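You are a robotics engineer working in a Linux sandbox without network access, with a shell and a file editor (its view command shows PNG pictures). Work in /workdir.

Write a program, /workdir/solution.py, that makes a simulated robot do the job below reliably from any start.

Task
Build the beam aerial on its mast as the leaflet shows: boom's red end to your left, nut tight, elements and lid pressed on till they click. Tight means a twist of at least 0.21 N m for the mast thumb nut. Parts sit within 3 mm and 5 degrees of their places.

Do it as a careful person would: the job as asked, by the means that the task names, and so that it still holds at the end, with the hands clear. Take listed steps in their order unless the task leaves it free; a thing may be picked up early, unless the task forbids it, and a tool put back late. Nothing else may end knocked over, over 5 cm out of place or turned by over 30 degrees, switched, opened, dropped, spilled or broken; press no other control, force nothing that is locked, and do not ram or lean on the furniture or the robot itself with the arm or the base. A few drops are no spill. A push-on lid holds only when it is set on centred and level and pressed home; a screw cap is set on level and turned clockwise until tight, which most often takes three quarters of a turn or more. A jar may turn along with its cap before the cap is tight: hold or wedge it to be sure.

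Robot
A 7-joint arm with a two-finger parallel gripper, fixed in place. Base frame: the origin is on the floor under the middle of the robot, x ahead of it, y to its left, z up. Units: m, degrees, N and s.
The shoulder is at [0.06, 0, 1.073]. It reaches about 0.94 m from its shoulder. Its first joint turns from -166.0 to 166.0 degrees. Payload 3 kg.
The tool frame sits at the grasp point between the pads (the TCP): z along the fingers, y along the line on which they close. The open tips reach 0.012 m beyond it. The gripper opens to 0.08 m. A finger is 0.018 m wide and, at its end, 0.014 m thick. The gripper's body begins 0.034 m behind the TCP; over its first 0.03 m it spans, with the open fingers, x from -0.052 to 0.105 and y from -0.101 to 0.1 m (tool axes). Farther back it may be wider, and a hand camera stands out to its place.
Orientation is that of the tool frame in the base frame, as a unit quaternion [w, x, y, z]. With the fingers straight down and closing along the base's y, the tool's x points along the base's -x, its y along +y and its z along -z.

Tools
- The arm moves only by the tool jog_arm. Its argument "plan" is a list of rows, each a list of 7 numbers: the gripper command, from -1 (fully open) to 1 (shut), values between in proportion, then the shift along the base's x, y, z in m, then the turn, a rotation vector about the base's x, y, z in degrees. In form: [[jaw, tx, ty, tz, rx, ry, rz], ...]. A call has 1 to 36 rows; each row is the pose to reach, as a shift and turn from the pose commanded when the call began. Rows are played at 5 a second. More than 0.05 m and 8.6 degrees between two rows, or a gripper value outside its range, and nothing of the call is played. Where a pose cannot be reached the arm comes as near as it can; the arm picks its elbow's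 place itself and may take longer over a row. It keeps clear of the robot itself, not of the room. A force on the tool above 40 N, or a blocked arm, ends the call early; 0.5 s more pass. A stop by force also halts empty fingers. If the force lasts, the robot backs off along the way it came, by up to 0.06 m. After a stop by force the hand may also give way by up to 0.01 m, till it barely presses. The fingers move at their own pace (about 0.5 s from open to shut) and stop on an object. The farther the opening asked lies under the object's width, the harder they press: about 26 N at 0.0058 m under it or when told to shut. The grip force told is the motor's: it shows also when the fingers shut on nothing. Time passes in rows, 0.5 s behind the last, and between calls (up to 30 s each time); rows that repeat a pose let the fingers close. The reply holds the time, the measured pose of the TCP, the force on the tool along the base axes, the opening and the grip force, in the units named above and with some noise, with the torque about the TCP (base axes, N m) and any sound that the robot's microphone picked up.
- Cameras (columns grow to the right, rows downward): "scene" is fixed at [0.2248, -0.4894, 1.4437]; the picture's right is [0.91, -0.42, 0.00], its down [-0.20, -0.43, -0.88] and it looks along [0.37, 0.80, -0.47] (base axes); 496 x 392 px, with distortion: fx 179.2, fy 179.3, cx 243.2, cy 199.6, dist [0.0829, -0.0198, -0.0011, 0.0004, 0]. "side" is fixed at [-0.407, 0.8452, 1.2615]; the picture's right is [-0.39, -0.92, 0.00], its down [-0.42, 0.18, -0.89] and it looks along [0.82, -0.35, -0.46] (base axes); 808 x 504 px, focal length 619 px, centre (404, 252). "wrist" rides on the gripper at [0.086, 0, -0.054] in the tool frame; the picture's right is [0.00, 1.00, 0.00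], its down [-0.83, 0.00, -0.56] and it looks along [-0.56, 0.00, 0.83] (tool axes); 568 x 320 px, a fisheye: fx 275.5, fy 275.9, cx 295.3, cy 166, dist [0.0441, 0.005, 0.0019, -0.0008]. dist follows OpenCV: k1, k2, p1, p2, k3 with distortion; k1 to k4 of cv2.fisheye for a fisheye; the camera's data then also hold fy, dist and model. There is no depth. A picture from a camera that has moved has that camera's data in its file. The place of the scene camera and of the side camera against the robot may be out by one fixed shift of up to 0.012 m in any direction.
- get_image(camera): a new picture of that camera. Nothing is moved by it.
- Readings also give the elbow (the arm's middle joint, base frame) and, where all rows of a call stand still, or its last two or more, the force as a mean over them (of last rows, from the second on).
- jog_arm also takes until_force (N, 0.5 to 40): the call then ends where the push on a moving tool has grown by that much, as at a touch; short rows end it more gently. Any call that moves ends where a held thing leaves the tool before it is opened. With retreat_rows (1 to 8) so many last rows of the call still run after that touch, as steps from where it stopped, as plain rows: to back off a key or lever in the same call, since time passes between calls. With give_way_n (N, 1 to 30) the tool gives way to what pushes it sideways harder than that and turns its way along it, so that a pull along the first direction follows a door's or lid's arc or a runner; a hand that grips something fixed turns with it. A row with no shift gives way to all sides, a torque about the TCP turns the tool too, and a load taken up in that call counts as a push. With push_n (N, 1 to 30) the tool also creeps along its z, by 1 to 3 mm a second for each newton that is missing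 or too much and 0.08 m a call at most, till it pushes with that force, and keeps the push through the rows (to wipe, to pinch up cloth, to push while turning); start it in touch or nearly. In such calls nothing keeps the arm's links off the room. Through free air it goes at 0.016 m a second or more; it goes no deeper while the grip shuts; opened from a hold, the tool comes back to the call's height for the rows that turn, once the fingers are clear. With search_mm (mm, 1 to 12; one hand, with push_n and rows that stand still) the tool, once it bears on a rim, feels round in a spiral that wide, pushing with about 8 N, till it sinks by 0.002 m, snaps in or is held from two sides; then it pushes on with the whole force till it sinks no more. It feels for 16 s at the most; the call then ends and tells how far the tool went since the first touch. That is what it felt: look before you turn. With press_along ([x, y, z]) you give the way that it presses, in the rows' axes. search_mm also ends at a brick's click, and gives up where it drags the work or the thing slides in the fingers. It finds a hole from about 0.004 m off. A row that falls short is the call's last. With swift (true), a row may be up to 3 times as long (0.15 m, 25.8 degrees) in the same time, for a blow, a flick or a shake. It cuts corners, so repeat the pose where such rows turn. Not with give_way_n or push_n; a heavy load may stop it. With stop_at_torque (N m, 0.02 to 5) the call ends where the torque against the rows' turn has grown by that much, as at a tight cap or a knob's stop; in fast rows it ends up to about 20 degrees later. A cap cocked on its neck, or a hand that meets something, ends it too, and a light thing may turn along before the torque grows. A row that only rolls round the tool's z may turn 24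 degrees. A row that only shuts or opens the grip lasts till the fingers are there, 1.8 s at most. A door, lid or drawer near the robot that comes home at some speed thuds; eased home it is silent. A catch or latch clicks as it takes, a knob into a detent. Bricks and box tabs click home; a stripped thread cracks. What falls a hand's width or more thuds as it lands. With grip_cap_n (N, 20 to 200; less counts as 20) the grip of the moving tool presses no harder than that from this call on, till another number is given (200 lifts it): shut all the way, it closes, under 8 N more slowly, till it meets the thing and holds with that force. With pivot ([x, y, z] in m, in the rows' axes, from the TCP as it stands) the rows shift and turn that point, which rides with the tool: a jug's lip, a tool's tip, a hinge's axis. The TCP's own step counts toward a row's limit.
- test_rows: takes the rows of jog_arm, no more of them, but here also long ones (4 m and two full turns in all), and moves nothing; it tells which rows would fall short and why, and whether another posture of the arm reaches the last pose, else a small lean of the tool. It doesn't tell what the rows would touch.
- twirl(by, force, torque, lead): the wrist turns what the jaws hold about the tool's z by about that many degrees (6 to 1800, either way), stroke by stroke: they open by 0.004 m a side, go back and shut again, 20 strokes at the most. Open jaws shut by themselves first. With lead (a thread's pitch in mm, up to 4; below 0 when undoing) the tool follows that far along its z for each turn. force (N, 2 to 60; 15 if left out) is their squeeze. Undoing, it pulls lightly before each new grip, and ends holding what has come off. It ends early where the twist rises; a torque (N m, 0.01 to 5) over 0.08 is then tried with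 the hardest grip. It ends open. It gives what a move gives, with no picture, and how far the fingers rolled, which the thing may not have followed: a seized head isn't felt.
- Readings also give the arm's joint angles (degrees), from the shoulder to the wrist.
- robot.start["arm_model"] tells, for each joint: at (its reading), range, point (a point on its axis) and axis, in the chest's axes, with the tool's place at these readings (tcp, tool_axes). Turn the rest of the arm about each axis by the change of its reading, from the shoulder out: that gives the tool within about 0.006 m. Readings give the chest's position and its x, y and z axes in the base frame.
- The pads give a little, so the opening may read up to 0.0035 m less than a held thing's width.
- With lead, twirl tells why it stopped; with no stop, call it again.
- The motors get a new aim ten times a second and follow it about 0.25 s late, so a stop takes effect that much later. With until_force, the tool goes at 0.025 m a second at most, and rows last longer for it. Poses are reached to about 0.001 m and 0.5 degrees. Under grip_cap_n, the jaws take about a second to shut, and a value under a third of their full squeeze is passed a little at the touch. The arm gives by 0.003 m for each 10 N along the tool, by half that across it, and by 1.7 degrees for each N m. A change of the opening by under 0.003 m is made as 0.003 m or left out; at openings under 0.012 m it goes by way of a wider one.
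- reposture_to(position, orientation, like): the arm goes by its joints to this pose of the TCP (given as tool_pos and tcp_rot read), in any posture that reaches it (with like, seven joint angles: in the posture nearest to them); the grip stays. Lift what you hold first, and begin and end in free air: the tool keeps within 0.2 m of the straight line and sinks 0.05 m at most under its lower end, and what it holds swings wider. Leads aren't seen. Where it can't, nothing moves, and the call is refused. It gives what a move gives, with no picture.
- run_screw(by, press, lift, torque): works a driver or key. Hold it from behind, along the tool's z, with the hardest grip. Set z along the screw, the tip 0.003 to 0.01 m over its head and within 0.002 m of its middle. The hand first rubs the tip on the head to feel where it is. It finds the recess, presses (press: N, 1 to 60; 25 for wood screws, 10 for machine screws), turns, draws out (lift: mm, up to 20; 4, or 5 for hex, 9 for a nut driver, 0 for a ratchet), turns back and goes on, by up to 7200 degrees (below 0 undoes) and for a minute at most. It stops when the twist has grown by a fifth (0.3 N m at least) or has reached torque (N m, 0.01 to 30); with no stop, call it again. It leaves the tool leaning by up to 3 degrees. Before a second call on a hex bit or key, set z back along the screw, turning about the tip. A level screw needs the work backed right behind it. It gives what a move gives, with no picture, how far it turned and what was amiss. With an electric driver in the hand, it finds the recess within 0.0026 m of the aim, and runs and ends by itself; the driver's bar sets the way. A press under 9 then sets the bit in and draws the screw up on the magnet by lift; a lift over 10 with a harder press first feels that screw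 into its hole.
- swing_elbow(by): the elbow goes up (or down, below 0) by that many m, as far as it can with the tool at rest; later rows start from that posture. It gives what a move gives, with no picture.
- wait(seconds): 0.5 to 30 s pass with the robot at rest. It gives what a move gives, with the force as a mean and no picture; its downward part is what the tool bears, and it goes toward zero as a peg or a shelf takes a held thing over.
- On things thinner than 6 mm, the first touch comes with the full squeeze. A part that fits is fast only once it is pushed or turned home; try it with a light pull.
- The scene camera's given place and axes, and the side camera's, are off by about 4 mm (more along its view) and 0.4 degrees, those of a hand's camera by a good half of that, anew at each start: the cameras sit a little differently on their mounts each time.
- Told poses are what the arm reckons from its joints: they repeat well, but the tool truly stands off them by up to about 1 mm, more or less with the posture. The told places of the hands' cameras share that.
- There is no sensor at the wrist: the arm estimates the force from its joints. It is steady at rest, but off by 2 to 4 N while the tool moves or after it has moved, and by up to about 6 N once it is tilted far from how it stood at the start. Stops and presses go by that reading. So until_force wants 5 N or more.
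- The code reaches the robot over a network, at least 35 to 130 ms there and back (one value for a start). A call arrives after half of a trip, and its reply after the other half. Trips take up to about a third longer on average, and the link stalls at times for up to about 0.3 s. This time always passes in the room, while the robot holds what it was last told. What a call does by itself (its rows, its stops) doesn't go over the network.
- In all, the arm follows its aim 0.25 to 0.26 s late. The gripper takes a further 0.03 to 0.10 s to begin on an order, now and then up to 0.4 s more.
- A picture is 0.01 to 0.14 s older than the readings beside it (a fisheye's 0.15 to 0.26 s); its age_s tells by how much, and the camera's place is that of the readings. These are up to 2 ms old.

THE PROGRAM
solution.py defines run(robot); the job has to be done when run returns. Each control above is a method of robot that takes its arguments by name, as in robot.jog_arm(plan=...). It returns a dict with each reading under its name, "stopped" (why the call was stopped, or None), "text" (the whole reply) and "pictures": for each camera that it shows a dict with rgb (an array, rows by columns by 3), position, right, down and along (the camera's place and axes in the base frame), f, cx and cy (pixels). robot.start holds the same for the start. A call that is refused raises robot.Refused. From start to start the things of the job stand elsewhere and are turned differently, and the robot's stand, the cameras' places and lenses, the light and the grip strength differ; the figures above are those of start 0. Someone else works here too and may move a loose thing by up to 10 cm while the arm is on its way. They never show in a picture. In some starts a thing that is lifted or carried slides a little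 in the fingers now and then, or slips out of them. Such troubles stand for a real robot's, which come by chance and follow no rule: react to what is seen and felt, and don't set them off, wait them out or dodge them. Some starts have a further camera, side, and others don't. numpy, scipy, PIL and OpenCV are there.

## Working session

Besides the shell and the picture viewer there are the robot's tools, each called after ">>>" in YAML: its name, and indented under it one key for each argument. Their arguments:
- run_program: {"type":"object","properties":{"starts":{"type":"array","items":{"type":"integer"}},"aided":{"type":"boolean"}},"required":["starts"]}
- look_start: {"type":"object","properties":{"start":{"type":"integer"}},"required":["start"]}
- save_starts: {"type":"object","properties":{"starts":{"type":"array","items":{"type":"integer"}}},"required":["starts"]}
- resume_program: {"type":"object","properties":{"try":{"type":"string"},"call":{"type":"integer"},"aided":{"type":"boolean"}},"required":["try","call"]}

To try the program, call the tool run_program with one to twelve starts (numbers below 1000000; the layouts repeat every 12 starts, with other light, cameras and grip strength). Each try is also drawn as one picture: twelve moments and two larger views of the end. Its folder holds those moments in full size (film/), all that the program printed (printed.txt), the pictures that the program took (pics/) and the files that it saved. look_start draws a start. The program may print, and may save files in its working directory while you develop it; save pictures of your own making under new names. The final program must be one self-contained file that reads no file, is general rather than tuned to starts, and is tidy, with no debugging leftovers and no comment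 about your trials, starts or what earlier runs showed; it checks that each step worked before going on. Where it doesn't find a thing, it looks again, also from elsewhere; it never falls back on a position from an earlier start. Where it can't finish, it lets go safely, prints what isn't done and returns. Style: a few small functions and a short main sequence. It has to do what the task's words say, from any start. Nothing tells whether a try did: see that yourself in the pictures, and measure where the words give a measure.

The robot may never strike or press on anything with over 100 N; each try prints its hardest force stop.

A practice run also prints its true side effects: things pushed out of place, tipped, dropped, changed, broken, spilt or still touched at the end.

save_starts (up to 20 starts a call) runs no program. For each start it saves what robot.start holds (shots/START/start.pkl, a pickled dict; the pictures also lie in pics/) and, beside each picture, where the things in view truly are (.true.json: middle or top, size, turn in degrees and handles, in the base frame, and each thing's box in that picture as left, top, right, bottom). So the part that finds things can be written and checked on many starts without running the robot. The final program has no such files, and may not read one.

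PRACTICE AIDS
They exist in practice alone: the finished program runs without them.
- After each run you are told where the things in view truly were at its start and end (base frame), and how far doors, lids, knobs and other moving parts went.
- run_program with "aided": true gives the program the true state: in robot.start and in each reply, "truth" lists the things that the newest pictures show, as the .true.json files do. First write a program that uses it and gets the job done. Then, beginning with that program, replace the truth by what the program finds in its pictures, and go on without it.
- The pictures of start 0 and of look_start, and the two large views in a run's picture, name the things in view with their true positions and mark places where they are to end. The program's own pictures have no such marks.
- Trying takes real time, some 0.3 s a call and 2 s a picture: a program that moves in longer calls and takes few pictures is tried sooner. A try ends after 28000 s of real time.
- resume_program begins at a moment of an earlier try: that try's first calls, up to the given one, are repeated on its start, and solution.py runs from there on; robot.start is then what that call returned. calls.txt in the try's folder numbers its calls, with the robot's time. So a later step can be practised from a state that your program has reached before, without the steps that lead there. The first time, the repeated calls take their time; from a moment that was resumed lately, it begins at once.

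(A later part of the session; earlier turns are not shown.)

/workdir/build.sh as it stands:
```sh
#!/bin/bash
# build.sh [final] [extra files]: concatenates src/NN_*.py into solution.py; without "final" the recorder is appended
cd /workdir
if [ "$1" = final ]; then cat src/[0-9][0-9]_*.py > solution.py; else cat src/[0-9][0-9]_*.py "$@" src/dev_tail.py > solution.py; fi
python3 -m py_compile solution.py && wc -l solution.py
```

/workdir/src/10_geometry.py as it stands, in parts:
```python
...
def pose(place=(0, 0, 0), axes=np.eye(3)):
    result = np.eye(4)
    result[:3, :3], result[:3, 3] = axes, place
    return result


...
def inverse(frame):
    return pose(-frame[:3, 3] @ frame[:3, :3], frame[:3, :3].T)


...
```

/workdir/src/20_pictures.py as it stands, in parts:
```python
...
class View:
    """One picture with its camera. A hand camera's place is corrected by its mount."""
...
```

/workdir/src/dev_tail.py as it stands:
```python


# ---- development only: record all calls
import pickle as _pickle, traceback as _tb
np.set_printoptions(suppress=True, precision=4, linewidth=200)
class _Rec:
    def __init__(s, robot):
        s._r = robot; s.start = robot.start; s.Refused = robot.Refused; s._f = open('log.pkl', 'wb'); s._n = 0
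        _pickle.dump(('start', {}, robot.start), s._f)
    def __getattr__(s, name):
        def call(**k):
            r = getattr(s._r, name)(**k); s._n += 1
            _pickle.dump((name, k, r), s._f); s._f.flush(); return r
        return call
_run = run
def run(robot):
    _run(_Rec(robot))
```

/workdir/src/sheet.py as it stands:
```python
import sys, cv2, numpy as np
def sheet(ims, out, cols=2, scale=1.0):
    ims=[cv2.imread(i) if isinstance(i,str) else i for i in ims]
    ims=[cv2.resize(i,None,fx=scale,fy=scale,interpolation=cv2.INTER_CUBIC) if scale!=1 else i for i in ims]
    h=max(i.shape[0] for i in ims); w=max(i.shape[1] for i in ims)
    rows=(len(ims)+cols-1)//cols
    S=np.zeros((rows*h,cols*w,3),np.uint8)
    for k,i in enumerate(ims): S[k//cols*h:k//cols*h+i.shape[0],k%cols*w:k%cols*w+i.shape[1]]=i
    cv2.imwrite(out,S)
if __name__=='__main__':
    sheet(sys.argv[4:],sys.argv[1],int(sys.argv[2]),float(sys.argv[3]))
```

>>> run_program:
  starts: [0,1,2,3,4,5,6,7,8,9,10,11]
  aided: true

```text
start 0: the program ran to its end; ended at 31 s after 26 calls; force stops 0; side effects: none; picture: runs/009_start0/film.png
truly, at the start (base frame, m): aerial boom middle [0.25, 0.528, 0.747], turned -45.0 degrees; mast thumb nut middle [0.513, 0.441, 0.747], turned -72.0 degrees; white reflector element middle [0.395, 0.514, 0.753], turned -51.0 degrees; black dipole element middle [0.266, 0.643, 0.757], turned -42.0 degrees; red director element middle [0.441, 0.353, 0.75], turned 104.0 degrees; orange director element middle [0.15, 0.743, 0.75], turned -179.0 degrees; yellow director element middle [0.341, 0.544, 0.753], turned -58.0 degrees; green director element middle [0.305, 0.778, 0.753], turned -53.0 degrees; blue director element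 middle [0.422, 0.63, 0.753], turned -39.0 degrees; purple director element middle [0.328, 0.619, 0.753], turned -61.0 degrees; dipole lid middle [0.231, 0.841, 0.746], turned -154.0 degrees; swab tube middle [0.544, 0.262, 0.783], turned -35.0 degrees; flux jar middle [0.605, 0.322, 0.764], turned -35.0 degrees
truly, at the end (base frame, m): aerial boom middle [0.25, 0.528, 0.747], turned -45.0 degrees; mast thumb nut middle [0.513, 0.441, 0.747], turned -72.0 degrees; white reflector element middle [0.395, 0.514, 0.753], turned -51.0 degrees; black dipole element middle [0.266, 0.643, 0.757], turned -42.0 degrees; red director element middle [0.441, 0.353, 0.75], turned 104.0 degrees; orange director element middle [0.15, 0.743, 0.75], turned -179.0 degrees; yellow director element middle [0.341, 0.544, 0.753], turned -58.0 degrees; green director element middle [0.305, 0.778, 0.753], turned -53.0 degrees; blue director element middle [0.422, 0.63, 0.753], turned -39.0 degrees; purple director element middle [0.328, 0.619, 0.753], turned -61.0 degrees; dipole lid middle [0.231, 0.841, 0.746], turned -154.0 degrees; beam aerial leaflet middle [0.582, 0.844, 0.873], turned -34.0 degrees; blue test plug middle [0.152, 0.879, 0.746], turned -45.0 degrees; alcohol bottle middle [0.665, 0.382, 0.789], turned -35.0 degrees; blue test lead middle [0.048, 0.812, 0.743]; blue test plug middle [0.115, 0.915, 0.746], turned -45.0 degrees
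bench [0.4222 0.6857 0.74  ] -46.0 0.6407039
4 [-0.  -1.1 -0.6] 19 1.9 [45.1, 29.3, 24.9, 84.6, -3.7, 86.6, 25.8] None
8 [-0.1  0.4  0.2] 9 0.6 [62.6, 50.9, 25.9, 63.5, -18.0, 79.8, 17.3] None
10 [-0.2  0.9  0.5] 29 0.5 [61.5, 52.1, 20.3, 60.4, -16.9, 70.1, 35.9] None
14 [ 0.3 -0.4 -0.4] 8 2.2 [36.8, 36.2, 18.4, 87.4, -12.9, 58.5, 14.8] None
17 [-0.  -0.1  0.4] 26 3.3 [32.0, 22.9, 17.0, 107.6, -2.0, 58.9, 30.5] None
20 [-0.   0.2 -0.5] 89 1.1 [53.7, 33.5, 14.1, 95.7, 2.9, 50.2, 94.7] None
27 [0.4 0.1 1.1] -49 2.7 [38.4, 36.5, 31.3, 93.4, -29.0, 64.0, -37.9] None
31 [-0.3  0.3 -0.7] -1 1.2 [48.2, 52.7, 21.5, 72.7, -19.5, 63.3, 8.0] None

start 1: the program ran to its end; ended at 31 s after 26 calls; force stops 0; side effects: none; picture: runs/009_start1/film.png
truly, at the start (base frame, m): aerial boom middle [0.209, 0.469, 0.747], turned -47.0 degrees; mast thumb nut middle [0.511, 0.579, 0.747], turned -6.0 degrees; white reflector element middle [0.356, 0.478, 0.753], turned -56.0 degrees; black dipole element middle [0.251, 0.639, 0.757], turned -35.0 degrees; red director element middle [0.454, 0.343, 0.75], turned -169.0 degrees; orange director element middle [0.208, 0.738, 0.75], turned 50.0 degrees; yellow director element middle [0.346, 0.577, 0.753], turned -42.0 degrees; green director element middle [0.143, 0.653, 0.753], turned -35.0 degrees; blue director element middle [0.415, 0.43, 0.75], turned -38.0 degrees; purple director element middle [0.272, 0.581, 0.753], turned -46.0 degrees; dipole lid middle [0.314, 0.805, 0.746], turned -123.0 degrees; swab tube middle [0.509, 0.226, 0.783], turned -35.0 degrees; flux jar middle [0.569, 0.286, 0.764], turned -35.0 degrees; alcohol bottle middle [0.629, 0.346, 0.789], turned -35.0 degrees
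truly, at the end (base frame, m): aerial boom middle [0.209, 0.469, 0.747], turned -47.0 degrees; mast thumb nut middle [0.511, 0.579, 0.747], turned -6.0 degrees; white reflector element middle [0.356, 0.478, 0.753], turned -56.0 degrees; black dipole element middle [0.251, 0.639, 0.757], turned -35.0 degrees; red director element middle [0.454, 0.343, 0.75], turned -169.0 degrees; orange director element middle [0.208, 0.738, 0.75], turned 50.0 degrees; yellow director element middle [0.346, 0.577, 0.753], turned -42.0 degrees; green director element middle [0.143, 0.653, 0.753], turned -35.0 degrees; blue director element middle [0.415, 0.43, 0.75], turned -38.0 degrees; purple director element middle [0.272, 0.581, 0.753], turned -46.0 degrees; dipole lid middle [0.314, 0.805, 0.746], turned -123.0 degrees; beam aerial leaflet middle [0.563, 0.769, 0.873], turned -43.0 degrees; blue test plug middle [0.116, 0.843, 0.746], turned -45.0 degrees; alcohol bottle middle [0.629, 0.346, 0.789], turned -35.0 degrees; flux jar middle [0.569, 0.286, 0.764], turned -35.0 degrees; blue test lead middle [0.013, 0.777, 0.743]
bench [0.4003 0.6507 0.74  ] -46.0 0.3169522
4 [-0.   0.1 -0. ] 19 2.8 [53.6, 20.2, 13.3, 95.8, 3.0, 83.0, 22.1] None
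7 [-0.2 -0.2  0.3] 9 1.7 [65.9, 39.5, 18.0, 81.0, -9.6, 70.9, 15.8] None
10 [ 0.4 -0.1 -0.2] 30 0.8 [66.7, 47.8, 11.5, 66.2, -9.2, 66.7, 33.9] None
14 [-0.3  0.2 -0.1] 7 3.1 [45.2, 27.9, 6.7, 99.2, -4.0, 53.4, 9.7] None
17 [ 0.4 -0.1 -0.2] 24 3.1 [42.6, 16.0, 4.4, 116.9, 4.2, 56.0, 25.4] None
20 [-0.1  0.   0.4] 88 1.1 [60.9, 26.3, 6.0, 106.1, 10.0, 46.9, 90.5] None
27 [0.1 0.2 0.3] -48 3.0 [45.6, 27.2, 21.0, 105.1, -21.0, 57.3, -40.9] None
31 [-0.2  0.  -0.2] -1 2.2 [52.6, 42.9, 13.1, 88.0, -11.0, 55.2, 5.2] None

start 2: the program ran to its end; ended at 33 s after 26 calls; force stops 0; side effects: none; picture: runs/009_start2/film.png
truly, at the start (base frame, m): aerial boom middle [0.211, 0.464, 0.747], turned -43.0 degrees; mast thumb nut middle [0.589, 0.503, 0.747], turned -138.0 degrees; white reflector element middle [0.343, 0.484, 0.753], turned -49.0 degrees; black dipole element middle [0.244, 0.607, 0.757], turned -42.0 degrees; red director element middle [0.461, 0.324, 0.75], turned 53.0 degrees; orange director element middle [0.088, 0.728, 0.75], turned 13.0 degrees; yellow director element middle [0.363, 0.586, 0.753], turned -52.0 degrees; green director element middle [0.248, 0.735, 0.75], turned -13.0 degrees; blue director element middle [0.471, 0.437, 0.75], turned -148.0 degrees; purple director element middle [0.268, 0.56, 0.753], turned -52.0 degrees; dipole lid middle [0.154, 0.778, 0.746], turned -152.0 degrees
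truly, at the end (base frame, m): aerial boom middle [0.211, 0.464, 0.747], turned -43.0 degrees; mast thumb nut middle [0.589, 0.503, 0.747], turned -138.0 degrees; white reflector element middle [0.343, 0.484, 0.753], turned -49.0 degrees; black dipole element middle [0.244, 0.607, 0.757], turned -42.0 degrees; red director element middle [0.461, 0.324, 0.75], turned 53.0 degrees; orange director element middle [0.088, 0.728, 0.75], turned 13.0 degrees; yellow director element middle [0.363, 0.586, 0.753], turned -52.0 degrees; green director element middle [0.248, 0.735, 0.75], turned -13.0 degrees; blue director element middle [0.471, 0.437, 0.75], turned -148.0 degrees; purple director element middle [0.268, 0.56, 0.753], turned -52.0 degrees; dipole lid middle [0.154, 0.778, 0.746], turned -152.0 degrees; beam aerial leaflet middle [0.492, 0.791, 0.873], turned -29.0 degrees; blue test plug middle [0.116, 0.843, 0.746], turned -45.0 degrees; alcohol bottle middle [0.629, 0.346, 0.789], turned -35.0 degrees; blue test lead middle [0.013, 0.777, 0.743]; blue test plug middle [0.08, 0.88, 0.746], turned -45.0 degrees
bench [0.3862 0.651  0.74  ] -46.0 0.45527348
4 [ 0.3 -0.3 -0.5] 20 3.0 [65.4, 18.8, 0.8, 97.4, 7.2, 82.6, 20.0] None
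8 [-0.6  0.3  0.6] 11 1.7 [76.6, 38.0, 5.3, 81.4, -1.1, 70.5, 12.6] None
11 [-0.2 -0.  -0.2] 31 0.8 [75.4, 46.4, -0.3, 67.7, 0.2, 66.0, 31.0] None
14 [ 1.  -0.3  0.1] 8 3.0 [57.0, 26.3, -5.6, 101.7, 3.3, 52.2, 5.8] None
18 [0.1 0.1 0.2] 25 3.1 [56.1, 14.6, -8.4, 119.0, 8.2, 55.7, 23.4] None
21 [-0.3  0.1 -0.2] 89 1.1 [73.7, 25.7, -6.6, 107.2, 17.5, 47.1, 86.7] None
29 [0.1 0.8 0.2] -47 3.0 [57.4, 25.0, 9.0, 106.7, -14.2, 55.6, -44.3] None
32 [-0.8 -0.  -0.6] 0 2.4 [61.7, 41.1, 3.0, 90.2, -2.5, 53.8, 1.8] None

start 3: the program ran to its end; ended at 30 s after 26 calls; force stops 0; side effects: none; picture: runs/009_start3/film.png
truly, at the start (base frame, m): aerial boom middle [0.32, 0.425, 0.747], turned -41.0 degrees; mast thumb nut middle [0.667, 0.496, 0.747], turned -88.0 degrees; white reflector element middle [0.538, 0.443, 0.75], turned 145.0 degrees; black dipole element middle [0.376, 0.536, 0.757], turned -40.0 degrees; red director element middle [0.554, 0.306, 0.75], turned 143.0 degrees; orange director element middle [0.251, 0.664, 0.75], turned -48.0 degrees; yellow director element middle [0.469, 0.47, 0.75], turned -31.0 degrees; green director element middle [0.353, 0.628, 0.753], turned -25.0 degrees; blue director element middle [0.539, 0.372, 0.753], turned -42.0 degrees; purple director element middle [0.412, 0.497, 0.753], turned -50.0 degrees; dipole lid middle [0.478, 0.686, 0.746], turned 61.0 degrees; swab tube middle [0.651, 0.156, 0.783], turned -35.0 degrees; flux jar middle [0.711, 0.216, 0.764], turned -35.0 degrees
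truly, at the end (base frame, m): aerial boom middle [0.32, 0.425, 0.747], turned -41.0 degrees; mast thumb nut middle [0.667, 0.496, 0.747], turned -88.0 degrees; white reflector element middle [0.538, 0.443, 0.75], turned 145.0 degrees; black dipole element middle [0.376, 0.536, 0.757], turned -40.0 degrees; red director element middle [0.554, 0.306, 0.75], turned 143.0 degrees; orange director element middle [0.251, 0.664, 0.75], turned -48.0 degrees; yellow director element middle [0.469, 0.47, 0.75], turned -31.0 degrees; green director element middle [0.353, 0.628, 0.753], turned -25.0 degrees; blue director element middle [0.539, 0.372, 0.753], turned -42.0 degrees; purple director element middle [0.412, 0.497, 0.753], turned -50.0 degrees; dipole lid middle [0.478, 0.686, 0.746], turned 61.0 degrees; beam aerial leaflet middle [0.741, 0.711, 0.873], turned -51.0 degrees; blue test plug middle [0.258, 0.772, 0.746], turned -45.0 degrees; alcohol bottle middle [0.771, 0.276, 0.789], turned -35.0 degrees; flux jar middle [0.711, 0.216, 0.764], turned -35.0 degrees; blue test lead middle [0.154, 0.706, 0.743]
bench [0.5274 0.575  0.74  ] -44.0 0.6108151
4 [-0.3  0.1 -0.3] 5 2.8 [44.0, 20.3, 8.9, 95.1, -0.8, 84.8, 7.2] None
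7 [ 0.1 -0.   0.3] -3 2.8 [54.1, 30.9, 16.0, 94.6, -9.1, 65.8, 2.0] None
10 [-0.2 -0.2  0. ] 17 1.5 [55.3, 40.6, 10.4, 78.6, -7.7, 61.4, 20.7] None
13 [0.6 0.  0.4] -7 2.1 [35.0, 35.3, 4.9, 86.8, -3.4, 58.3, -5.1] None
16 [-0.4  0.4 -0. ] 11 3.4 [32.5, 24.6, 1.0, 103.3, 2.0, 61.7, 11.2] None
19 [ 0.1 -0.5 -0.6] 73 1.9 [50.1, 26.0, 2.7, 105.9, 11.9, 50.1, 73.8] None
26 [-0.4  0.3  0.1] -63 2.8 [35.4, 26.9, 17.0, 105.2, -21.0, 54.2, -56.9] None
30 [-0.1  0.3  0.8] -14 2.1 [43.1, 43.6, 9.9, 86.1, -10.0, 56.1, -9.3] None

start 4: the program ran to its end; ended at 33 s after 26 calls; force stops 0; side effects: none; picture: runs/009_start4/film.png
truly, at the start (base frame, m): aerial boom middle [0.197, 0.5, 0.747], turned -44.0 degrees; mast thumb nut middle [0.568, 0.599, 0.747], turned 85.0 degrees; white reflector element middle [0.504, 0.482, 0.75], turned 24.0 degrees; black dipole element middle [0.309, 0.611, 0.757], turned 129.0 degrees; red director element middle [0.522, 0.323, 0.75], turned 78.0 degrees; orange director element middle [0.146, 0.675, 0.75], turned 119.0 degrees; yellow director element middle [0.388, 0.514, 0.753], turned -38.0 degrees; green director element middle [0.234, 0.635, 0.753], turned -57.0 degrees; blue director element middle [0.397, 0.43, 0.753], turned -43.0 degrees; purple director element middle [0.302, 0.512, 0.753], turned -28.0 degrees; dipole lid middle [0.414, 0.777, 0.746], turned -106.0 degrees; blue test lead middle [0.048, 0.741, 0.743]; black test lead middle [-0.026, 0.815, 0.743]; blue test plug middle [0.152, 0.808, 0.746], turned -45.0 degrees; blue test plug middle [0.115, 0.845, 0.746], turned -45.0 degrees
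truly, at the end (base frame, m): aerial boom middle [0.197, 0.5, 0.747], turned -44.0 degrees; mast thumb nut middle [0.568, 0.599, 0.747], turned 85.0 degrees; white reflector element middle [0.504, 0.482, 0.75], turned 24.0 degrees; black dipole element middle [0.309, 0.611, 0.757], turned 129.0 degrees; red director element middle [0.522, 0.323, 0.75], turned 78.0 degrees; orange director element middle [0.146, 0.675, 0.75], turned 119.0 degrees; yellow director element middle [0.388, 0.514, 0.753], turned -38.0 degrees; green director element middle [0.234, 0.635, 0.753], turned -57.0 degrees; blue director element middle [0.397, 0.43, 0.753], turned -43.0 degrees; purple director element middle [0.302, 0.512, 0.753], turned -28.0 degrees; dipole lid middle [0.414, 0.777, 0.746], turned -106.0 degrees; beam aerial leaflet middle [0.568, 0.848, 0.873], turned -42.0 degrees; blue test plug middle [0.152, 0.808, 0.746], turned -45.0 degrees; alcohol bottle middle [0.665, 0.311, 0.789], turned -35.0 degrees; flux jar middle [0.605, 0.251, 0.764], turned -35.0 degrees; blue test lead middle [0.048, 0.741, 0.743]
bench [0.4277 0.6157 0.74  ] -44.0 0.4047175
4 [-0.3 -0.5 -0.4] 14 3.3 [62.7, 16.1, -1.7, 101.2, 5.4, 82.1, 13.3] None
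8 [-0.4  0.5  0.5] 5 2.5 [73.9, 31.7, 3.4, 91.8, -0.8, 66.8, 6.3] None
11 [0.7 0.2 0. ] 25 1.5 [72.6, 39.8, -1.8, 79.2, 1.2, 60.6, 24.7] None
14 [ 0.  -0.5 -0.2] 1 3.0 [53.6, 27.3, -7.4, 100.3, 4.4, 52.9, -1.5] None
18 [-0.5 -0.1 -0. ] 18 3.2 [52.7, 16.5, -11.0, 116.3, 7.6, 57.1, 15.8] None
21 [-0.   0.  -0.3] 82 1.5 [70.7, 23.4, -8.8, 110.6, 18.7, 47.5, 78.9] None
28 [ 0.1 -0.2 -0.1] -53 2.9 [56.8, 22.7, 3.8, 110.3, -12.7, 53.1, -52.2] None
32 [-0.1  0.1  0.3] -6 2.6 [60.5, 39.1, -0.9, 93.4, -0.2, 52.6, -6.4] None

start 5: the program ran to its end; ended at 32 s after 26 calls; force stops 0; side effects: none; picture: runs/009_start5/film.png
truly, at the start (base frame, m): aerial boom middle [0.198, 0.483, 0.747], turned -43.0 degrees; mast thumb nut middle [0.567, 0.433, 0.747], turned 127.0 degrees; white reflector element middle [0.489, 0.57, 0.75], turned 54.0 degrees; black dipole element middle [0.233, 0.611, 0.757], turned -43.0 degrees; red director element middle [0.495, 0.377, 0.75], turned -177.0 degrees; orange director element middle [0.149, 0.785, 0.75], turned -81.0 degrees; yellow director element middle [0.37, 0.601, 0.753], turned -41.0 degrees; green director element middle [0.21, 0.656, 0.753], turned -47.0 degrees; blue director element middle [0.365, 0.44, 0.753], turned -59.0 degrees; purple director element middle [0.275, 0.516, 0.753], turned -70.0 degrees; dipole lid middle [0.303, 0.738, 0.746], turned -20.0 degrees; swab tube middle [0.509, 0.226, 0.783], turned -35.0 degrees; flux jar middle [0.569, 0.286, 0.764], turned -35.0 degrees; alcohol bottle middle [0.629, 0.346, 0.789], turned -35.0 degrees
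truly, at the end (base frame, m): aerial boom middle [0.198, 0.483, 0.747], turned -43.0 degrees; mast thumb nut middle [0.567, 0.433, 0.747], turned 127.0 degrees; white reflector element middle [0.489, 0.57, 0.75], turned 54.0 degrees; black dipole element middle [0.233, 0.611, 0.757], turned -43.0 degrees; red director element middle [0.495, 0.377, 0.75], turned -177.0 degrees; orange director element middle [0.149, 0.785, 0.75], turned -81.0 degrees; yellow director element middle [0.37, 0.601, 0.753], turned -41.0 degrees; green director element middle [0.21, 0.656, 0.753], turned -47.0 degrees; blue director element middle [0.365, 0.44, 0.753], turned -59.0 degrees; purple director element middle [0.275, 0.516, 0.753], turned -70.0 degrees; dipole lid middle [0.303, 0.738, 0.746], turned -20.0 degrees; beam aerial leaflet middle [0.46, 0.846, 0.873], turned -46.0 degrees; blue test plug middle [0.116, 0.843, 0.746], turned -45.0 degrees; alcohol bottle middle [0.629, 0.346, 0.789], turned -35.0 degrees; flux jar middle [0.569, 0.286, 0.764], turned -35.0 degrees; blue test lead middle [0.013, 0.777, 0.743]
bench [0.3848 0.6432 0.74  ] -44.0 0.3629244
4 [ 0.5 -0.3 -0.1] 18 3.2 [58.4, 17.3, 8.3, 99.7, 4.3, 82.0, 19.3] None
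7 [-0.2  0.4  0.3] 9 2.1 [69.2, 35.8, 14.3, 86.4, -6.6, 68.8, 13.9] None
10 [-0.7 -0.3  0. ] 29 1.2 [70.8, 43.4, 6.5, 73.3, -5.2, 63.9, 31.5] None
14 [-0.1  0.7 -0.1] 6 3.0 [48.7, 25.9, 3.2, 102.2, -1.8, 51.8, 6.7] None
17 [ 1.  -0.2 -0.1] 22 3.1 [46.3, 14.4, 0.7, 119.1, 5.4, 55.2, 22.6] None
20 [-0.2 -0.3  0.2] 86 1.2 [66.5, 24.0, 0.8, 109.6, 13.7, 46.3, 86.6] None
28 [-0.2 -0.6 -0.7] -49 2.9 [48.9, 24.3, 17.5, 109.0, -18.6, 55.0, -43.6] None
31 [ 0.3 -0.2  0.2] -2 2.6 [56.5, 40.0, 8.8, 92.4, -7.4, 53.0, 2.0] None

start 6: the program ran to its end; ended at 31 s after 26 calls; force stops 0; side effects: none; picture: runs/009_start6/film.png
truly, at the start (base frame, m): aerial boom middle [0.398, 0.218, 0.747], turned -42.0 degrees; mast thumb nut middle [0.701, 0.306, 0.747], turned -24.0 degrees; white reflector element middle [0.576, 0.179, 0.753], turned -42.0 degrees; black dipole element middle [0.467, 0.349, 0.757], turned -41.0 degrees; red director element middle [0.801, 0.139, 0.75], turned 96.0 degrees; orange director element middle [0.317, 0.43, 0.75], turned -87.0 degrees; yellow director element middle [0.595, 0.3, 0.753], turned -34.0 degrees; green director element middle [0.412, 0.391, 0.753], turned -50.0 degrees; blue director element middle [0.619, 0.13, 0.753], turned -35.0 degrees; purple director element middle [0.487, 0.281, 0.75], turned 149.0 degrees; dipole lid middle [0.516, 0.622, 0.746], turned -148.0 degrees; blue test plug middle [0.328, 0.56, 0.746], turned -45.0 degrees; blue test lead middle [0.225, 0.494, 0.743]; blue test plug middle [0.292, 0.597, 0.746], turned -45.0 degrees; black test plug middle [0.254, 0.635, 0.746], turned -45.0 degrees; black test lead middle [0.151, 0.568, 0.743]
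truly, at the end (base frame, m): aerial boom middle [0.398, 0.218, 0.747], turned -42.0 degrees; mast thumb nut middle [0.701, 0.306, 0.747], turned -24.0 degrees; white reflector element middle [0.576, 0.179, 0.753], turned -42.0 degrees; black dipole element middle [0.467, 0.349, 0.757], turned -41.0 degrees; red director element middle [0.801, 0.139, 0.75], turned 96.0 degrees; orange director element middle [0.317, 0.43, 0.75], turned -87.0 degrees; yellow director element middle [0.595, 0.3, 0.753], turned -34.0 degrees; green director element middle [0.412, 0.391, 0.753], turned -50.0 degrees; blue director element middle [0.619, 0.13, 0.753], turned -35.0 degrees; purple director element middle [0.487, 0.281, 0.75], turned 149.0 degrees; dipole lid middle [0.516, 0.622, 0.746], turned -148.0 degrees; beam aerial leaflet middle [0.814, 0.461, 0.873], turned -61.0 degrees; blue test plug middle [0.328, 0.56, 0.746], turned -45.0 degrees; alcohol bottle middle [0.841, 0.064, 0.789], turned -35.0 degrees; flux jar middle [0.781, 0.004, 0.764], turned -35.0 degrees; blue test lead middle [0.225, 0.494, 0.743]
bench [0.6139 0.3644 0.74  ] -48.00000000000001 0.566834
4 [ 0.4 -0.  -0.3] -9 4.3 [44.7, 7.1, -13.3, 113.7, -2.1, 79.3, -10.1] None
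7 [-0.3 -0.1  0.2] -14 3.1 [53.0, 10.3, -2.3, 124.8, -3.0, 54.2, -14.4] None
10 [-0.2 -0.   0.2] 5 2.9 [54.4, 20.7, -8.2, 110.5, 3.7, 49.2, 2.3] None
13 [ 0.2 -0.1  0. ] -22 3.1 [31.4, 28.7, -13.1, 98.6, 7.5, 53.7, -26.6] None
16 [-0.2  0.2 -0.4] -3 3.4 [32.2, 22.9, -21.2, 108.1, 8.3, 60.5, -9.7] None
20 [0.2 0.1 0.3] 57 2.6 [49.2, 15.0, -16.6, 123.0, 18.4, 48.3, 52.8] None
27 [-0.3 -0.2 -0.5] -76 2.4 [36.1, 14.9, -5.9, 123.6, -12.5, 42.9, -76.9] None
30 [-0.1  0.4  0.1] -27 2.6 [42.4, 31.3, -10.3, 108.2, 3.6, 45.3, -31.4] None

start 7: the program ran to its end; ended at 34 s after 26 calls; force stops 0; side effects: none; picture: runs/009_start7/film.png
truly, at the start (base frame, m): aerial boom middle [0.408, 0.377, 0.747], turned 3.0 degrees; mast thumb nut middle [0.691, 0.569, 0.747], turned 174.0 degrees; white reflector element middle [0.521, 0.582, 0.753], turned 4.0 degrees; black dipole element middle [0.317, 0.479, 0.757], turned 5.0 degrees; red director element middle [0.666, 0.456, 0.75], turned -166.0 degrees; orange director element middle [0.187, 0.565, 0.75], turned 25.0 degrees; yellow director element middle [0.447, 0.532, 0.75], turned -7.0 degrees; green director element middle [0.248, 0.503, 0.753], turned -2.0 degrees; blue director element middle [0.576, 0.61, 0.753], turned -9.0 degrees; purple director element middle [0.385, 0.495, 0.753], turned -4.0 degrees; dipole lid middle [0.274, 0.75, 0.746], turned -39.0 degrees
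truly, at the end (base frame, m): aerial boom middle [0.408, 0.377, 0.747], turned 3.0 degrees; mast thumb nut middle [0.691, 0.569, 0.747], turned 174.0 degrees; white reflector element middle [0.521, 0.582, 0.753], turned 4.0 degrees; black dipole element middle [0.317, 0.479, 0.757], turned 5.0 degrees; red director element middle [0.666, 0.456, 0.75], turned -166.0 degrees; orange director element middle [0.187, 0.565, 0.75], turned 25.0 degrees; yellow director element middle [0.447, 0.532, 0.75], turned -7.0 degrees; green director element middle [0.248, 0.503, 0.753], turned -2.0 degrees; blue director element middle [0.576, 0.61, 0.753], turned -9.0 degrees; purple director element middle [0.385, 0.495, 0.753], turned -4.0 degrees; dipole lid middle [0.274, 0.75, 0.746], turned -39.0 degrees; beam aerial leaflet middle [0.551, 0.823, 0.873], turned -2.0 degrees; blue test plug middle [0.086, 0.578, 0.746], turned 0.0 degrees; alcohol bottle middle [0.8, 0.59, 0.789], turned 10.0 degrees; flux jar middle [0.8, 0.505, 0.764], turned 10.0 degrees; blue test lead middle [0.06, 0.458, 0.743]
bench [0.42 0.64 0.74] 0.0 0.37322202
6 [-0.3 -0.1 -0.4] -30 2.7 [41.9, 22.0, 17.3, 93.9, -16.7, 83.0, -26.0] None
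9 [-0.  -0.2  0.7] -39 2.9 [45.1, 12.8, 26.7, 123.4, -15.5, 53.3, -33.6] None
12 [-0.1  0.3 -0.2] -19 2.9 [49.4, 25.5, 23.6, 105.7, -12.9, 51.8, -11.1] None
16 [ 0.3 -0.3 -0.3] -40 0.6 [40.3, 50.4, 15.6, 62.4, -12.9, 68.6, -34.8] None
19 [-0.1  0.7  0.4] -21 0.5 [37.7, 49.9, 9.3, 61.3, -10.7, 79.0, -17.8] None
22 [ 0.2 -0.7 -0.2] 37 3.2 [48.3, 26.9, 9.6, 103.7, 2.6, 57.1, 40.7] None
30 [ 0.1  0.1 -0.5] -101 2.5 [33.0, 30.6, 24.8, 102.9, -29.3, 49.2, -91.0] None
34 [ 0.2 -0.5  0. ] -48 2.2 [45.5, 44.1, 17.0, 87.1, -19.6, 54.9, -39.8] None

start 8: the program ran to its end; ended at 29 s after 26 calls; force stops 0; side effects: none; picture: runs/009_start8/film.png
truly, at the start (base frame, m): aerial boom middle [0.476, 0.292, 0.747], turned -89.0 degrees; mast thumb nut middle [0.767, 0.025, 0.747], turned 46.0 degrees; white reflector element middle [0.63, 0.15, 0.75], turned 83.0 degrees; black dipole element middle [0.619, 0.319, 0.757], turned -93.0 degrees; red director element middle [0.508, -0.006, 0.75], turned 161.0 degrees; orange director element middle [0.665, 0.459, 0.75], turned -46.0 degrees; yellow director element middle [0.555, 0.242, 0.753], turned -99.0 degrees; green director element middle [0.554, 0.397, 0.753], turned -95.0 degrees; blue director element middle [0.642, 0.072, 0.75], turned 85.0 degrees; purple director element middle [0.666, 0.257, 0.75], turned 104.0 degrees; dipole lid middle [0.808, 0.46, 0.746], turned 110.0 degrees; blue test lead middle [0.558, 0.59, 0.743]
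truly, at the end (base frame, m): aerial boom middle [0.476, 0.292, 0.747], turned -89.0 degrees; mast thumb nut middle [0.767, 0.025, 0.747], turned 46.0 degrees; white reflector element middle [0.63, 0.15, 0.75], turned 83.0 degrees; black dipole element middle [0.619, 0.319, 0.757], turned -93.0 degrees; red director element middle [0.508, -0.006, 0.75], turned 161.0 degrees; orange director element middle [0.665, 0.459, 0.75], turned -46.0 degrees; yellow director element middle [0.555, 0.242, 0.753], turned -99.0 degrees; green director element middle [0.554, 0.397, 0.753], turned -95.0 degrees; blue director element middle [0.642, 0.072, 0.75], turned 85.0 degrees; purple director element middle [0.666, 0.257, 0.75], turned 104.0 degrees; dipole lid middle [0.808, 0.46, 0.746], turned 110.0 degrees; beam aerial leaflet middle [0.927, 0.189, 0.873], turned -92.0 degrees; blue test plug middle [0.678, 0.564, 0.746], turned -90.0 degrees; alcohol bottle middle [0.69, -0.15, 0.789], turned -80.0 degrees; blue test lead middle [0.558, 0.59, 0.743]; blue test plug middle [0.678, 0.616, 0.746], turned -90.0 degrees
bench [0.74 0.24 0.74] -90.0 0.61795557
3 [-0.2 -0.6  0.1] 20 3.2 [33.4, 17.6, -12.5, 99.4, 10.7, 82.2, 17.3] None
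6 [0.1 0.8 0.1] 11 1.8 [41.7, 36.9, -6.5, 83.3, 6.5, 70.0, 8.6] None
9 [-0.2 -0.2 -0.4] 31 1.0 [39.1, 45.6, -11.6, 70.0, 8.9, 65.7, 27.3] None
12 [-0.2 -0.   0.3] 8 3.0 [24.3, 26.1, -18.1, 103.6, 10.1, 51.6, 1.6] None
15 [-0.   0.2  0.1] 25 3.1 [25.4, 14.4, -22.2, 120.4, 12.0, 55.6, 20.7] None
19 [ 1.  -0.3 -0.4] 89 1.1 [41.8, 25.9, -19.7, 108.5, 25.3, 48.0, 81.8] None
26 [-0.1  0.2 -0.3] -47 3.0 [24.5, 23.6, -3.0, 108.9, -8.6, 54.0, -47.7] None
29 [-0.6  0.3 -0.3] 0 2.6 [27.9, 40.2, -9.0, 92.3, 7.4, 53.0, -4.5] None

start 9: the program ran to its end; ended at 31 s after 26 calls; force stops 0; side effects: none; picture: runs/009_start9/film.png
truly, at the start (base frame, m): aerial boom middle [0.282, 0.437, 0.747], turned -44.0 degrees; mast thumb nut middle [0.483, 0.43, 0.747], turned 135.0 degrees; white reflector element middle [0.468, 0.533, 0.753], turned -43.0 degrees; black dipole element middle [0.339, 0.744, 0.757], turned -35.0 degrees; red director element middle [0.54, 0.355, 0.75], turned -147.0 degrees; orange director element middle [0.131, 0.681, 0.75], turned -88.0 degrees; yellow director element middle [0.273, 0.604, 0.753], turned -50.0 degrees; green director element middle [0.207, 0.626, 0.753], turned -35.0 degrees; blue director element middle [0.54, 0.514, 0.753], turned -66.0 degrees; purple director element middle [0.374, 0.549, 0.75], turned -47.0 degrees; dipole lid middle [0.294, 0.817, 0.746], turned -56.0 degrees
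truly, at the end (base frame, m): aerial boom middle [0.282, 0.437, 0.747], turned -44.0 degrees; mast thumb nut middle [0.483, 0.43, 0.747], turned 135.0 degrees; white reflector element middle [0.468, 0.533, 0.753], turned -43.0 degrees; black dipole element middle [0.339, 0.744, 0.757], turned -35.0 degrees; red director element middle [0.54, 0.355, 0.75], turned -147.0 degrees; orange director element middle [0.131, 0.681, 0.75], turned -88.0 degrees; yellow director element middle [0.273, 0.604, 0.753], turned -50.0 degrees; green director element middle [0.207, 0.626, 0.753], turned -35.0 degrees; blue director element middle [0.54, 0.514, 0.753], turned -66.0 degrees; purple director element middle [0.374, 0.549, 0.75], turned -47.0 degrees; dipole lid middle [0.294, 0.817, 0.746], turned -56.0 degrees; beam aerial leaflet middle [0.585, 0.757, 0.873], turned -47.0 degrees; blue test plug middle [0.187, 0.843, 0.746], turned -45.0 degrees; alcohol bottle middle [0.7, 0.346, 0.789], turned -35.0 degrees; flux jar middle [0.64, 0.286, 0.764], turned -35.0 degrees; blue test lead middle [0.084, 0.777, 0.743]
bench [0.4625 0.6516 0.74  ] -44.0 0.33964753
4 [-0.  -0.1  0.3] 13 2.2 [61.2, 25.3, -1.7, 87.3, 5.6, 87.0, 12.6] None
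7 [-0.2  0.1  0.2] 4 1.5 [72.2, 39.8, 3.4, 78.3, -1.8, 71.8, 4.8] None
10 [ 0.4 -0.4 -0.2] 24 0.6 [70.6, 48.6, -1.3, 63.9, 1.0, 67.5, 23.1] None
14 [-0.8  0.3  0.1] 1 2.0 [51.6, 35.9, -5.7, 85.8, 3.8, 58.4, -1.2] None
16 [ 0.7  0.3 -0. ] 19 3.4 [50.7, 24.4, -9.2, 104.1, 8.2, 61.5, 16.5] None
20 [ 0.  -0.  -0.6] 82 1.5 [69.1, 30.8, -9.2, 98.8, 18.9, 51.8, 78.2] None
27 [-0.   0.1  0. ] -55 3.1 [53.0, 30.2, 7.4, 98.5, -15.1, 57.0, -52.9] None
31 [0.3 0.7 0.6] -7 1.4 [57.5, 48.0, 1.7, 77.5, -2.3, 59.3, -6.0] None

start 10: the program ran to its end; ended at 32 s after 26 calls; force stops 0; side effects: none; picture: runs/009_start10/film.png
truly, at the start (base frame, m): aerial boom middle [0.217, 0.465, 0.747], turned -44.0 degrees; mast thumb nut middle [0.593, 0.543, 0.747], turned 164.0 degrees; white reflector element middle [0.441, 0.54, 0.75], turned 32.0 degrees; black dipole element middle [0.233, 0.624, 0.757], turned -47.0 degrees; red director element middle [0.498, 0.414, 0.75], turned -42.0 degrees; orange director element middle [0.179, 0.725, 0.75], turned 128.0 degrees; yellow director element middle [0.346, 0.622, 0.75], turned 6.0 degrees; green director element middle [0.193, 0.658, 0.753], turned -50.0 degrees; blue director element middle [0.384, 0.431, 0.753], turned -45.0 degrees; purple director element middle [0.286, 0.54, 0.753], turned -23.0 degrees; dipole lid middle [0.291, 0.798, 0.746], turned 70.0 degrees
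truly, at the end (base frame, m): aerial boom middle [0.217, 0.465, 0.747], turned -44.0 degrees; mast thumb nut middle [0.593, 0.543, 0.747], turned 164.0 degrees; white reflector element middle [0.441, 0.54, 0.75], turned 32.0 degrees; black dipole element middle [0.233, 0.624, 0.757], turned -47.0 degrees; red director element middle [0.498, 0.414, 0.75], turned -42.0 degrees; orange director element middle [0.179, 0.725, 0.75], turned 128.0 degrees; yellow director element middle [0.346, 0.622, 0.75], turned 6.0 degrees; green director element middle [0.193, 0.658, 0.753], turned -50.0 degrees; blue director element middle [0.384, 0.431, 0.753], turned -45.0 degrees; purple director element middle [0.286, 0.54, 0.753], turned -23.0 degrees; dipole lid middle [0.291, 0.798, 0.746], turned 70.0 degrees; beam aerial leaflet middle [0.63, 0.733, 0.873], turned -38.0 degrees; blue test plug middle [0.116, 0.843, 0.746], turned -45.0 degrees; alcohol bottle middle [0.629, 0.346, 0.789], turned -35.0 degrees; flux jar middle [0.569, 0.286, 0.764], turned -35.0 degrees; blue test lead middle [0.013, 0.777, 0.743]
bench [0.3931 0.6438 0.74  ] -46.0 0.48247927
4 [-0.1 -0.5 -0. ] 19 3.1 [48.0, 18.8, 19.7, 98.8, 1.6, 81.8, 23.3] None
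7 [ 0.3  0.1 -0. ] 10 1.8 [62.2, 39.3, 23.3, 82.8, -13.0, 71.1, 18.1] None
10 [-0.4  0.3  0.1] 30 1.0 [63.4, 46.2, 16.5, 70.0, -12.8, 65.4, 36.5] None
14 [-0.   0.2 -0.3] 7 3.0 [38.6, 26.7, 14.1, 101.9, -8.0, 52.4, 12.1] None
17 [-0.3 -0.2  0.4] 24 3.1 [35.1, 14.6, 12.2, 119.3, 2.2, 55.2, 26.8] None
20 [ 0.7  0.4 -0.2] 88 1.1 [56.8, 25.4, 10.8, 108.3, 7.4, 45.9, 92.3] None
28 [ 0.6  0.  -0.1] -47 2.9 [39.8, 26.7, 27.4, 107.6, -24.2, 56.7, -38.5] None
32 [-0.5  0.2 -0.3] 0 2.4 [48.4, 42.1, 18.3, 90.8, -15.3, 54.6, 8.1] None

start 11: the program ran to its end; ended at 31 s after 26 calls; force stops 0; side effects: none; picture: runs/009_start11/film.png
truly, at the start (base frame, m): aerial boom middle [0.3, 0.393, 0.747], turned -45.0 degrees; mast thumb nut middle [0.691, 0.368, 0.747], turned 30.0 degrees; white reflector element middle [0.459, 0.372, 0.753], turned -49.0 degrees; black dipole element middle [0.363, 0.53, 0.757], turned -55.0 degrees; red director element middle [0.547, 0.278, 0.753], turned -67.0 degrees; orange director element middle [0.222, 0.62, 0.75], turned 100.0 degrees; yellow director element middle [0.417, 0.393, 0.753], turned -44.0 degrees; green director element middle [0.293, 0.552, 0.75], turned 140.0 degrees; blue director element middle [0.512, 0.335, 0.75], turned -56.0 degrees; purple director element middle [0.446, 0.515, 0.753], turned -40.0 degrees; dipole lid middle [0.356, 0.62, 0.746], turned -158.0 degrees; swab tube middle [0.615, 0.12, 0.783], turned -35.0 degrees; flux jar middle [0.675, 0.18, 0.764], turned -35.0 degrees
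truly, at the end (base frame, m): aerial boom middle [0.3, 0.393, 0.747], turned -45.0 degrees; mast thumb nut middle [0.691, 0.368, 0.747], turned 30.0 degrees; white reflector element middle [0.459, 0.372, 0.753], turned -49.0 degrees; black dipole element middle [0.363, 0.53, 0.757], turned -55.0 degrees; red director element middle [0.547, 0.278, 0.753], turned -67.0 degrees; orange director element middle [0.222, 0.62, 0.75], turned 100.0 degrees; yellow director element middle [0.417, 0.393, 0.753], turned -44.0 degrees; green director element middle [0.293, 0.552, 0.75], turned 140.0 degrees; blue director element middle [0.512, 0.335, 0.75], turned -56.0 degrees; purple director element middle [0.446, 0.515, 0.753], turned -40.0 degrees; dipole lid middle [0.356, 0.62, 0.746], turned -158.0 degrees; beam aerial leaflet middle [0.6, 0.676, 0.873], turned -28.0 degrees; blue test plug middle [0.222, 0.737, 0.746], turned -45.0 degrees; alcohol bottle middle [0.735, 0.24, 0.789], turned -35.0 degrees; flux jar middle [0.675, 0.18, 0.764], turned -35.0 degrees; blue test lead middle [0.119, 0.67, 0.743]
bench [0.4927 0.539  0.74  ] -44.0 0.68709713
4 [ 0.1 -0.3  0.2] 6 4.0 [44.7, 11.4, 7.8, 107.7, 0.8, 80.9, 6.7] None
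7 [-0.4  0.6 -0.2] -2 3.4 [54.6, 23.2, 16.1, 106.6, -7.3, 61.2, 3.0] None
10 [0.3 0.  0.6] 18 2.7 [55.3, 31.5, 10.5, 93.5, -6.7, 55.7, 22.1] None
13 [-0.  -0.3 -0.7] -8 3.0 [35.4, 26.4, 3.3, 101.5, -2.0, 52.3, -6.4] None
16 [-0.   0.4 -0. ] 10 3.3 [33.0, 16.9, -0.7, 115.1, 2.5, 57.6, 9.8] None
20 [ 0.2 -0.6  0.2] 73 1.9 [49.7, 18.5, 3.9, 117.9, 12.4, 45.3, 73.6] None
27 [-0.2  0.5  0.6] -61 2.7 [36.2, 19.1, 15.5, 116.9, -19.1, 49.8, -57.0] None
31 [ 0.4 -0.9 -0.4] -14 2.8 [43.1, 35.2, 9.1, 101.0, -8.8, 49.2, -9.2] None
```

```bash
cd /workdir; ls runs
```

```text
002_start10
003_start0
004_start6
005_start6
006_start6
007_start6
009_start0
009_start1
009_start10
009_start11
009_start2
009_start3
009_start4
009_start5
009_start6
009_start7
009_start8
009_start9
```

```bash
cd /workdir
cat > src/lab.py <<'E'
# offline helpers: exec the production pieces, load logs
import glob, pickle, sys, time
sys.path.insert(0,'/workdir/src')
for _f in sorted(glob.glob('/workdir/src/[0-9][0-9]_*.py')): exec(compile(open(_f).read(),_f,'exec'))
from sheet import sheet
np.set_printoptions(suppress=True,precision=3,linewidth=200)
def load(run):
    out=[]
    with open(f'/workdir/runs/{run}/log.pkl','rb') as f:
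        while True:
            try: out.append(pickle.load(f))
            except Exception: return out
def views_of(log,cam='wrist'):
    V=[]; last=None
    for n,k,r in log:
        if 'tool_pos' in r: last=r
        if n=='get_image' and k['camera']==cam:
            v=View(r['pictures'][cam]); v.tool=pose(last['tool_pos'],Rotation.from_quat(np.roll(last['tcp_rot'],-1)).as_matrix()); v.width=last['width']; v.truth=r.get('truth'); V.append(v)
    return V
def truth_of(log):
    d={}
    for n,k,r in log:
        T=r.get('truth') or []
        for t in (T['things'] if isinstance(T,dict) else T): d[t['name']]=t
    return d
def bgr(v,g=.75): return (255*(v.rgb[...,::-1]/255.)**g).astype(np.uint8)
E
python3 - <<'E'
exec(open('/workdir/src/lab.py').read())
L=load('009_start2'); V=views_of(L)
sheet([v.rgb[...,::-1].astype(np.uint8) for v in V]+[views_of(L,'scene')[0].rgb[40:360,:,::-1].astype(np.uint8)],'v/a.png',3)
for k,t in truth_of(L).items(): print(t)
for v in V: print((inverse(v.tool)@v.told)[:3,3]*1e3)
E
```

```text
{'name': 'aerial boom', 'centre': [0.211, 0.464, 0.747], 'size': [0.401, 0.016, 0.015], 'yaw': -43.0, 'tilt': 0, 'foot_top_z': [0.74, 0.755]}
{'name': 'mast thumb nut', 'centre': [0.589, 0.503, 0.747], 'size': [0.028, 0.027, 0.014], 'yaw': -138.0, 'tilt': 0, 'foot_top_z': [0.74, 0.754]}
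{'name': 'white reflector element', 'centre': [0.343, 0.484, 0.753], 'size': [0.02, 0.124, 0.025], 'yaw': -49.0, 'tilt': 0, 'foot_top_z': [0.74, 0.765]}
{'name': 'black dipole element', 'centre': [0.244, 0.607, 0.757], 'size': [0.032, 0.119, 0.034], 'yaw': -42.0, 'tilt': 0, 'foot_top_z': [0.74, 0.774]}
{'name': 'red director element', 'centre': [0.461, 0.324, 0.75], 'size': [0.02, 0.106, 0.025], 'yaw': 53.0, 'tilt': 90, 'foot_top_z': [0.74, 0.76]}
{'name': 'orange director element', 'centre': [0.088, 0.728, 0.75], 'size': [0.02, 0.103, 0.025], 'yaw': 13.0, 'tilt': 90, 'foot_top_z': [0.74, 0.76]}
{'name': 'yellow director element', 'centre': [0.363, 0.586, 0.753], 'size': [0.02, 0.1, 0.025], 'yaw': -52.0, 'tilt': 0, 'foot_top_z': [0.74, 0.765]}
{'name': 'green director element', 'centre': [0.248, 0.735, 0.75], 'size': [0.02, 0.097, 0.025], 'yaw': -13.0, 'tilt': 90, 'foot_top_z': [0.74, 0.76]}
{'name': 'blue director element', 'centre': [0.471, 0.437, 0.75], 'size': [0.02, 0.094, 0.025], 'yaw': -148.0, 'tilt': 90, 'foot_top_z': [0.74, 0.76]}
{'name': 'purple director element', 'centre': [0.268, 0.56, 0.753], 'size': [0.02, 0.091, 0.025], 'yaw': -52.0, 'tilt': 0, 'foot_top_z': [0.74, 0.765]}
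{'name': 'dipole lid', 'centre': [0.154, 0.778, 0.746], 'size': [0.032, 0.038, 0.012], 'yaw': -152.0, 'tilt': 0, 'foot_top_z': [0.74, 0.752]}
{'name': 'beam aerial leaflet', 'centre': [0.492, 0.791, 0.873], 'size': [0.42, 0.193, 0.265], 'yaw': -29.0, 'tilt': 0, 'foot_top_z': [0.74, 1.005]}
{'name': 'blue test plug', 'centre': [0.08, 0.88, 0.746], 'size': [0.012, 0.012, 0.049], 'yaw': -45.0, 'tilt': 90, 'foot_top_z': [0.74, 0.752]}
{'name': 'blue test lead', 'centre': [0.013, 0.777, 0.743], 'corners': [[-0.049, 0.742, 0.742], [-0.021, 0.712, 0.742], [0.095, 0.822, 0.746], [0.058, 0.858, 0.746]], 'top_z': 0.746}
{'name': 'black test plug', 'centre': [0.042, 0.917, 0.746], 'size': [0.012, 0.012, 0.049], 'yaw': -45.0, 'tilt': 90, 'foot_top_z': [0.74, 0.752]}
{'name': 'black test lead', 'centre': [-0.061, 0.851, 0.743], 'corners': [[-0.125, 0.813, 0.742], [-0.1, 0.787, 0.742], [0.02, 0.896, 0.746], [-0.016, 0.933, 0.746]], 'top_z': 0.746}
{'name': 'alcohol bottle', 'centre': [0.629, 0.346, 0.789], 'size': [0.04, 0.04, 0.098], 'yaw': -35.0, 'tilt': 0, 'foot_top_z': [0.74, 0.838]}
{'name': 'flux jar', 'centre': [0.569, 0.286, 0.764], 'size': [0.051, 0.051, 0.048], 'yaw': -35.0, 'tilt': 0, 'foot_top_z': [0.74, 0.788]}
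{'name': 'swab tube', 'centre': [0.509, 0.226, 0.783], 'size': [0.029, 0.029, 0.086], 'yaw': -35.0, 'tilt': 0, 'foot_top_z': [0.74, 0.826]}
[ 86.248   0.079 -54.449]
[ 86.24    0.335 -54.346]
[ 86.324   0.165 -54.736]
[ 86.595   0.13  -54.465]
[ 86.678  -0.005 -54.349]
[ 85.949  -0.028 -54.103]
[ 85.778   1.001 -54.179]
[ 86.425   0.135 -54.224]
```

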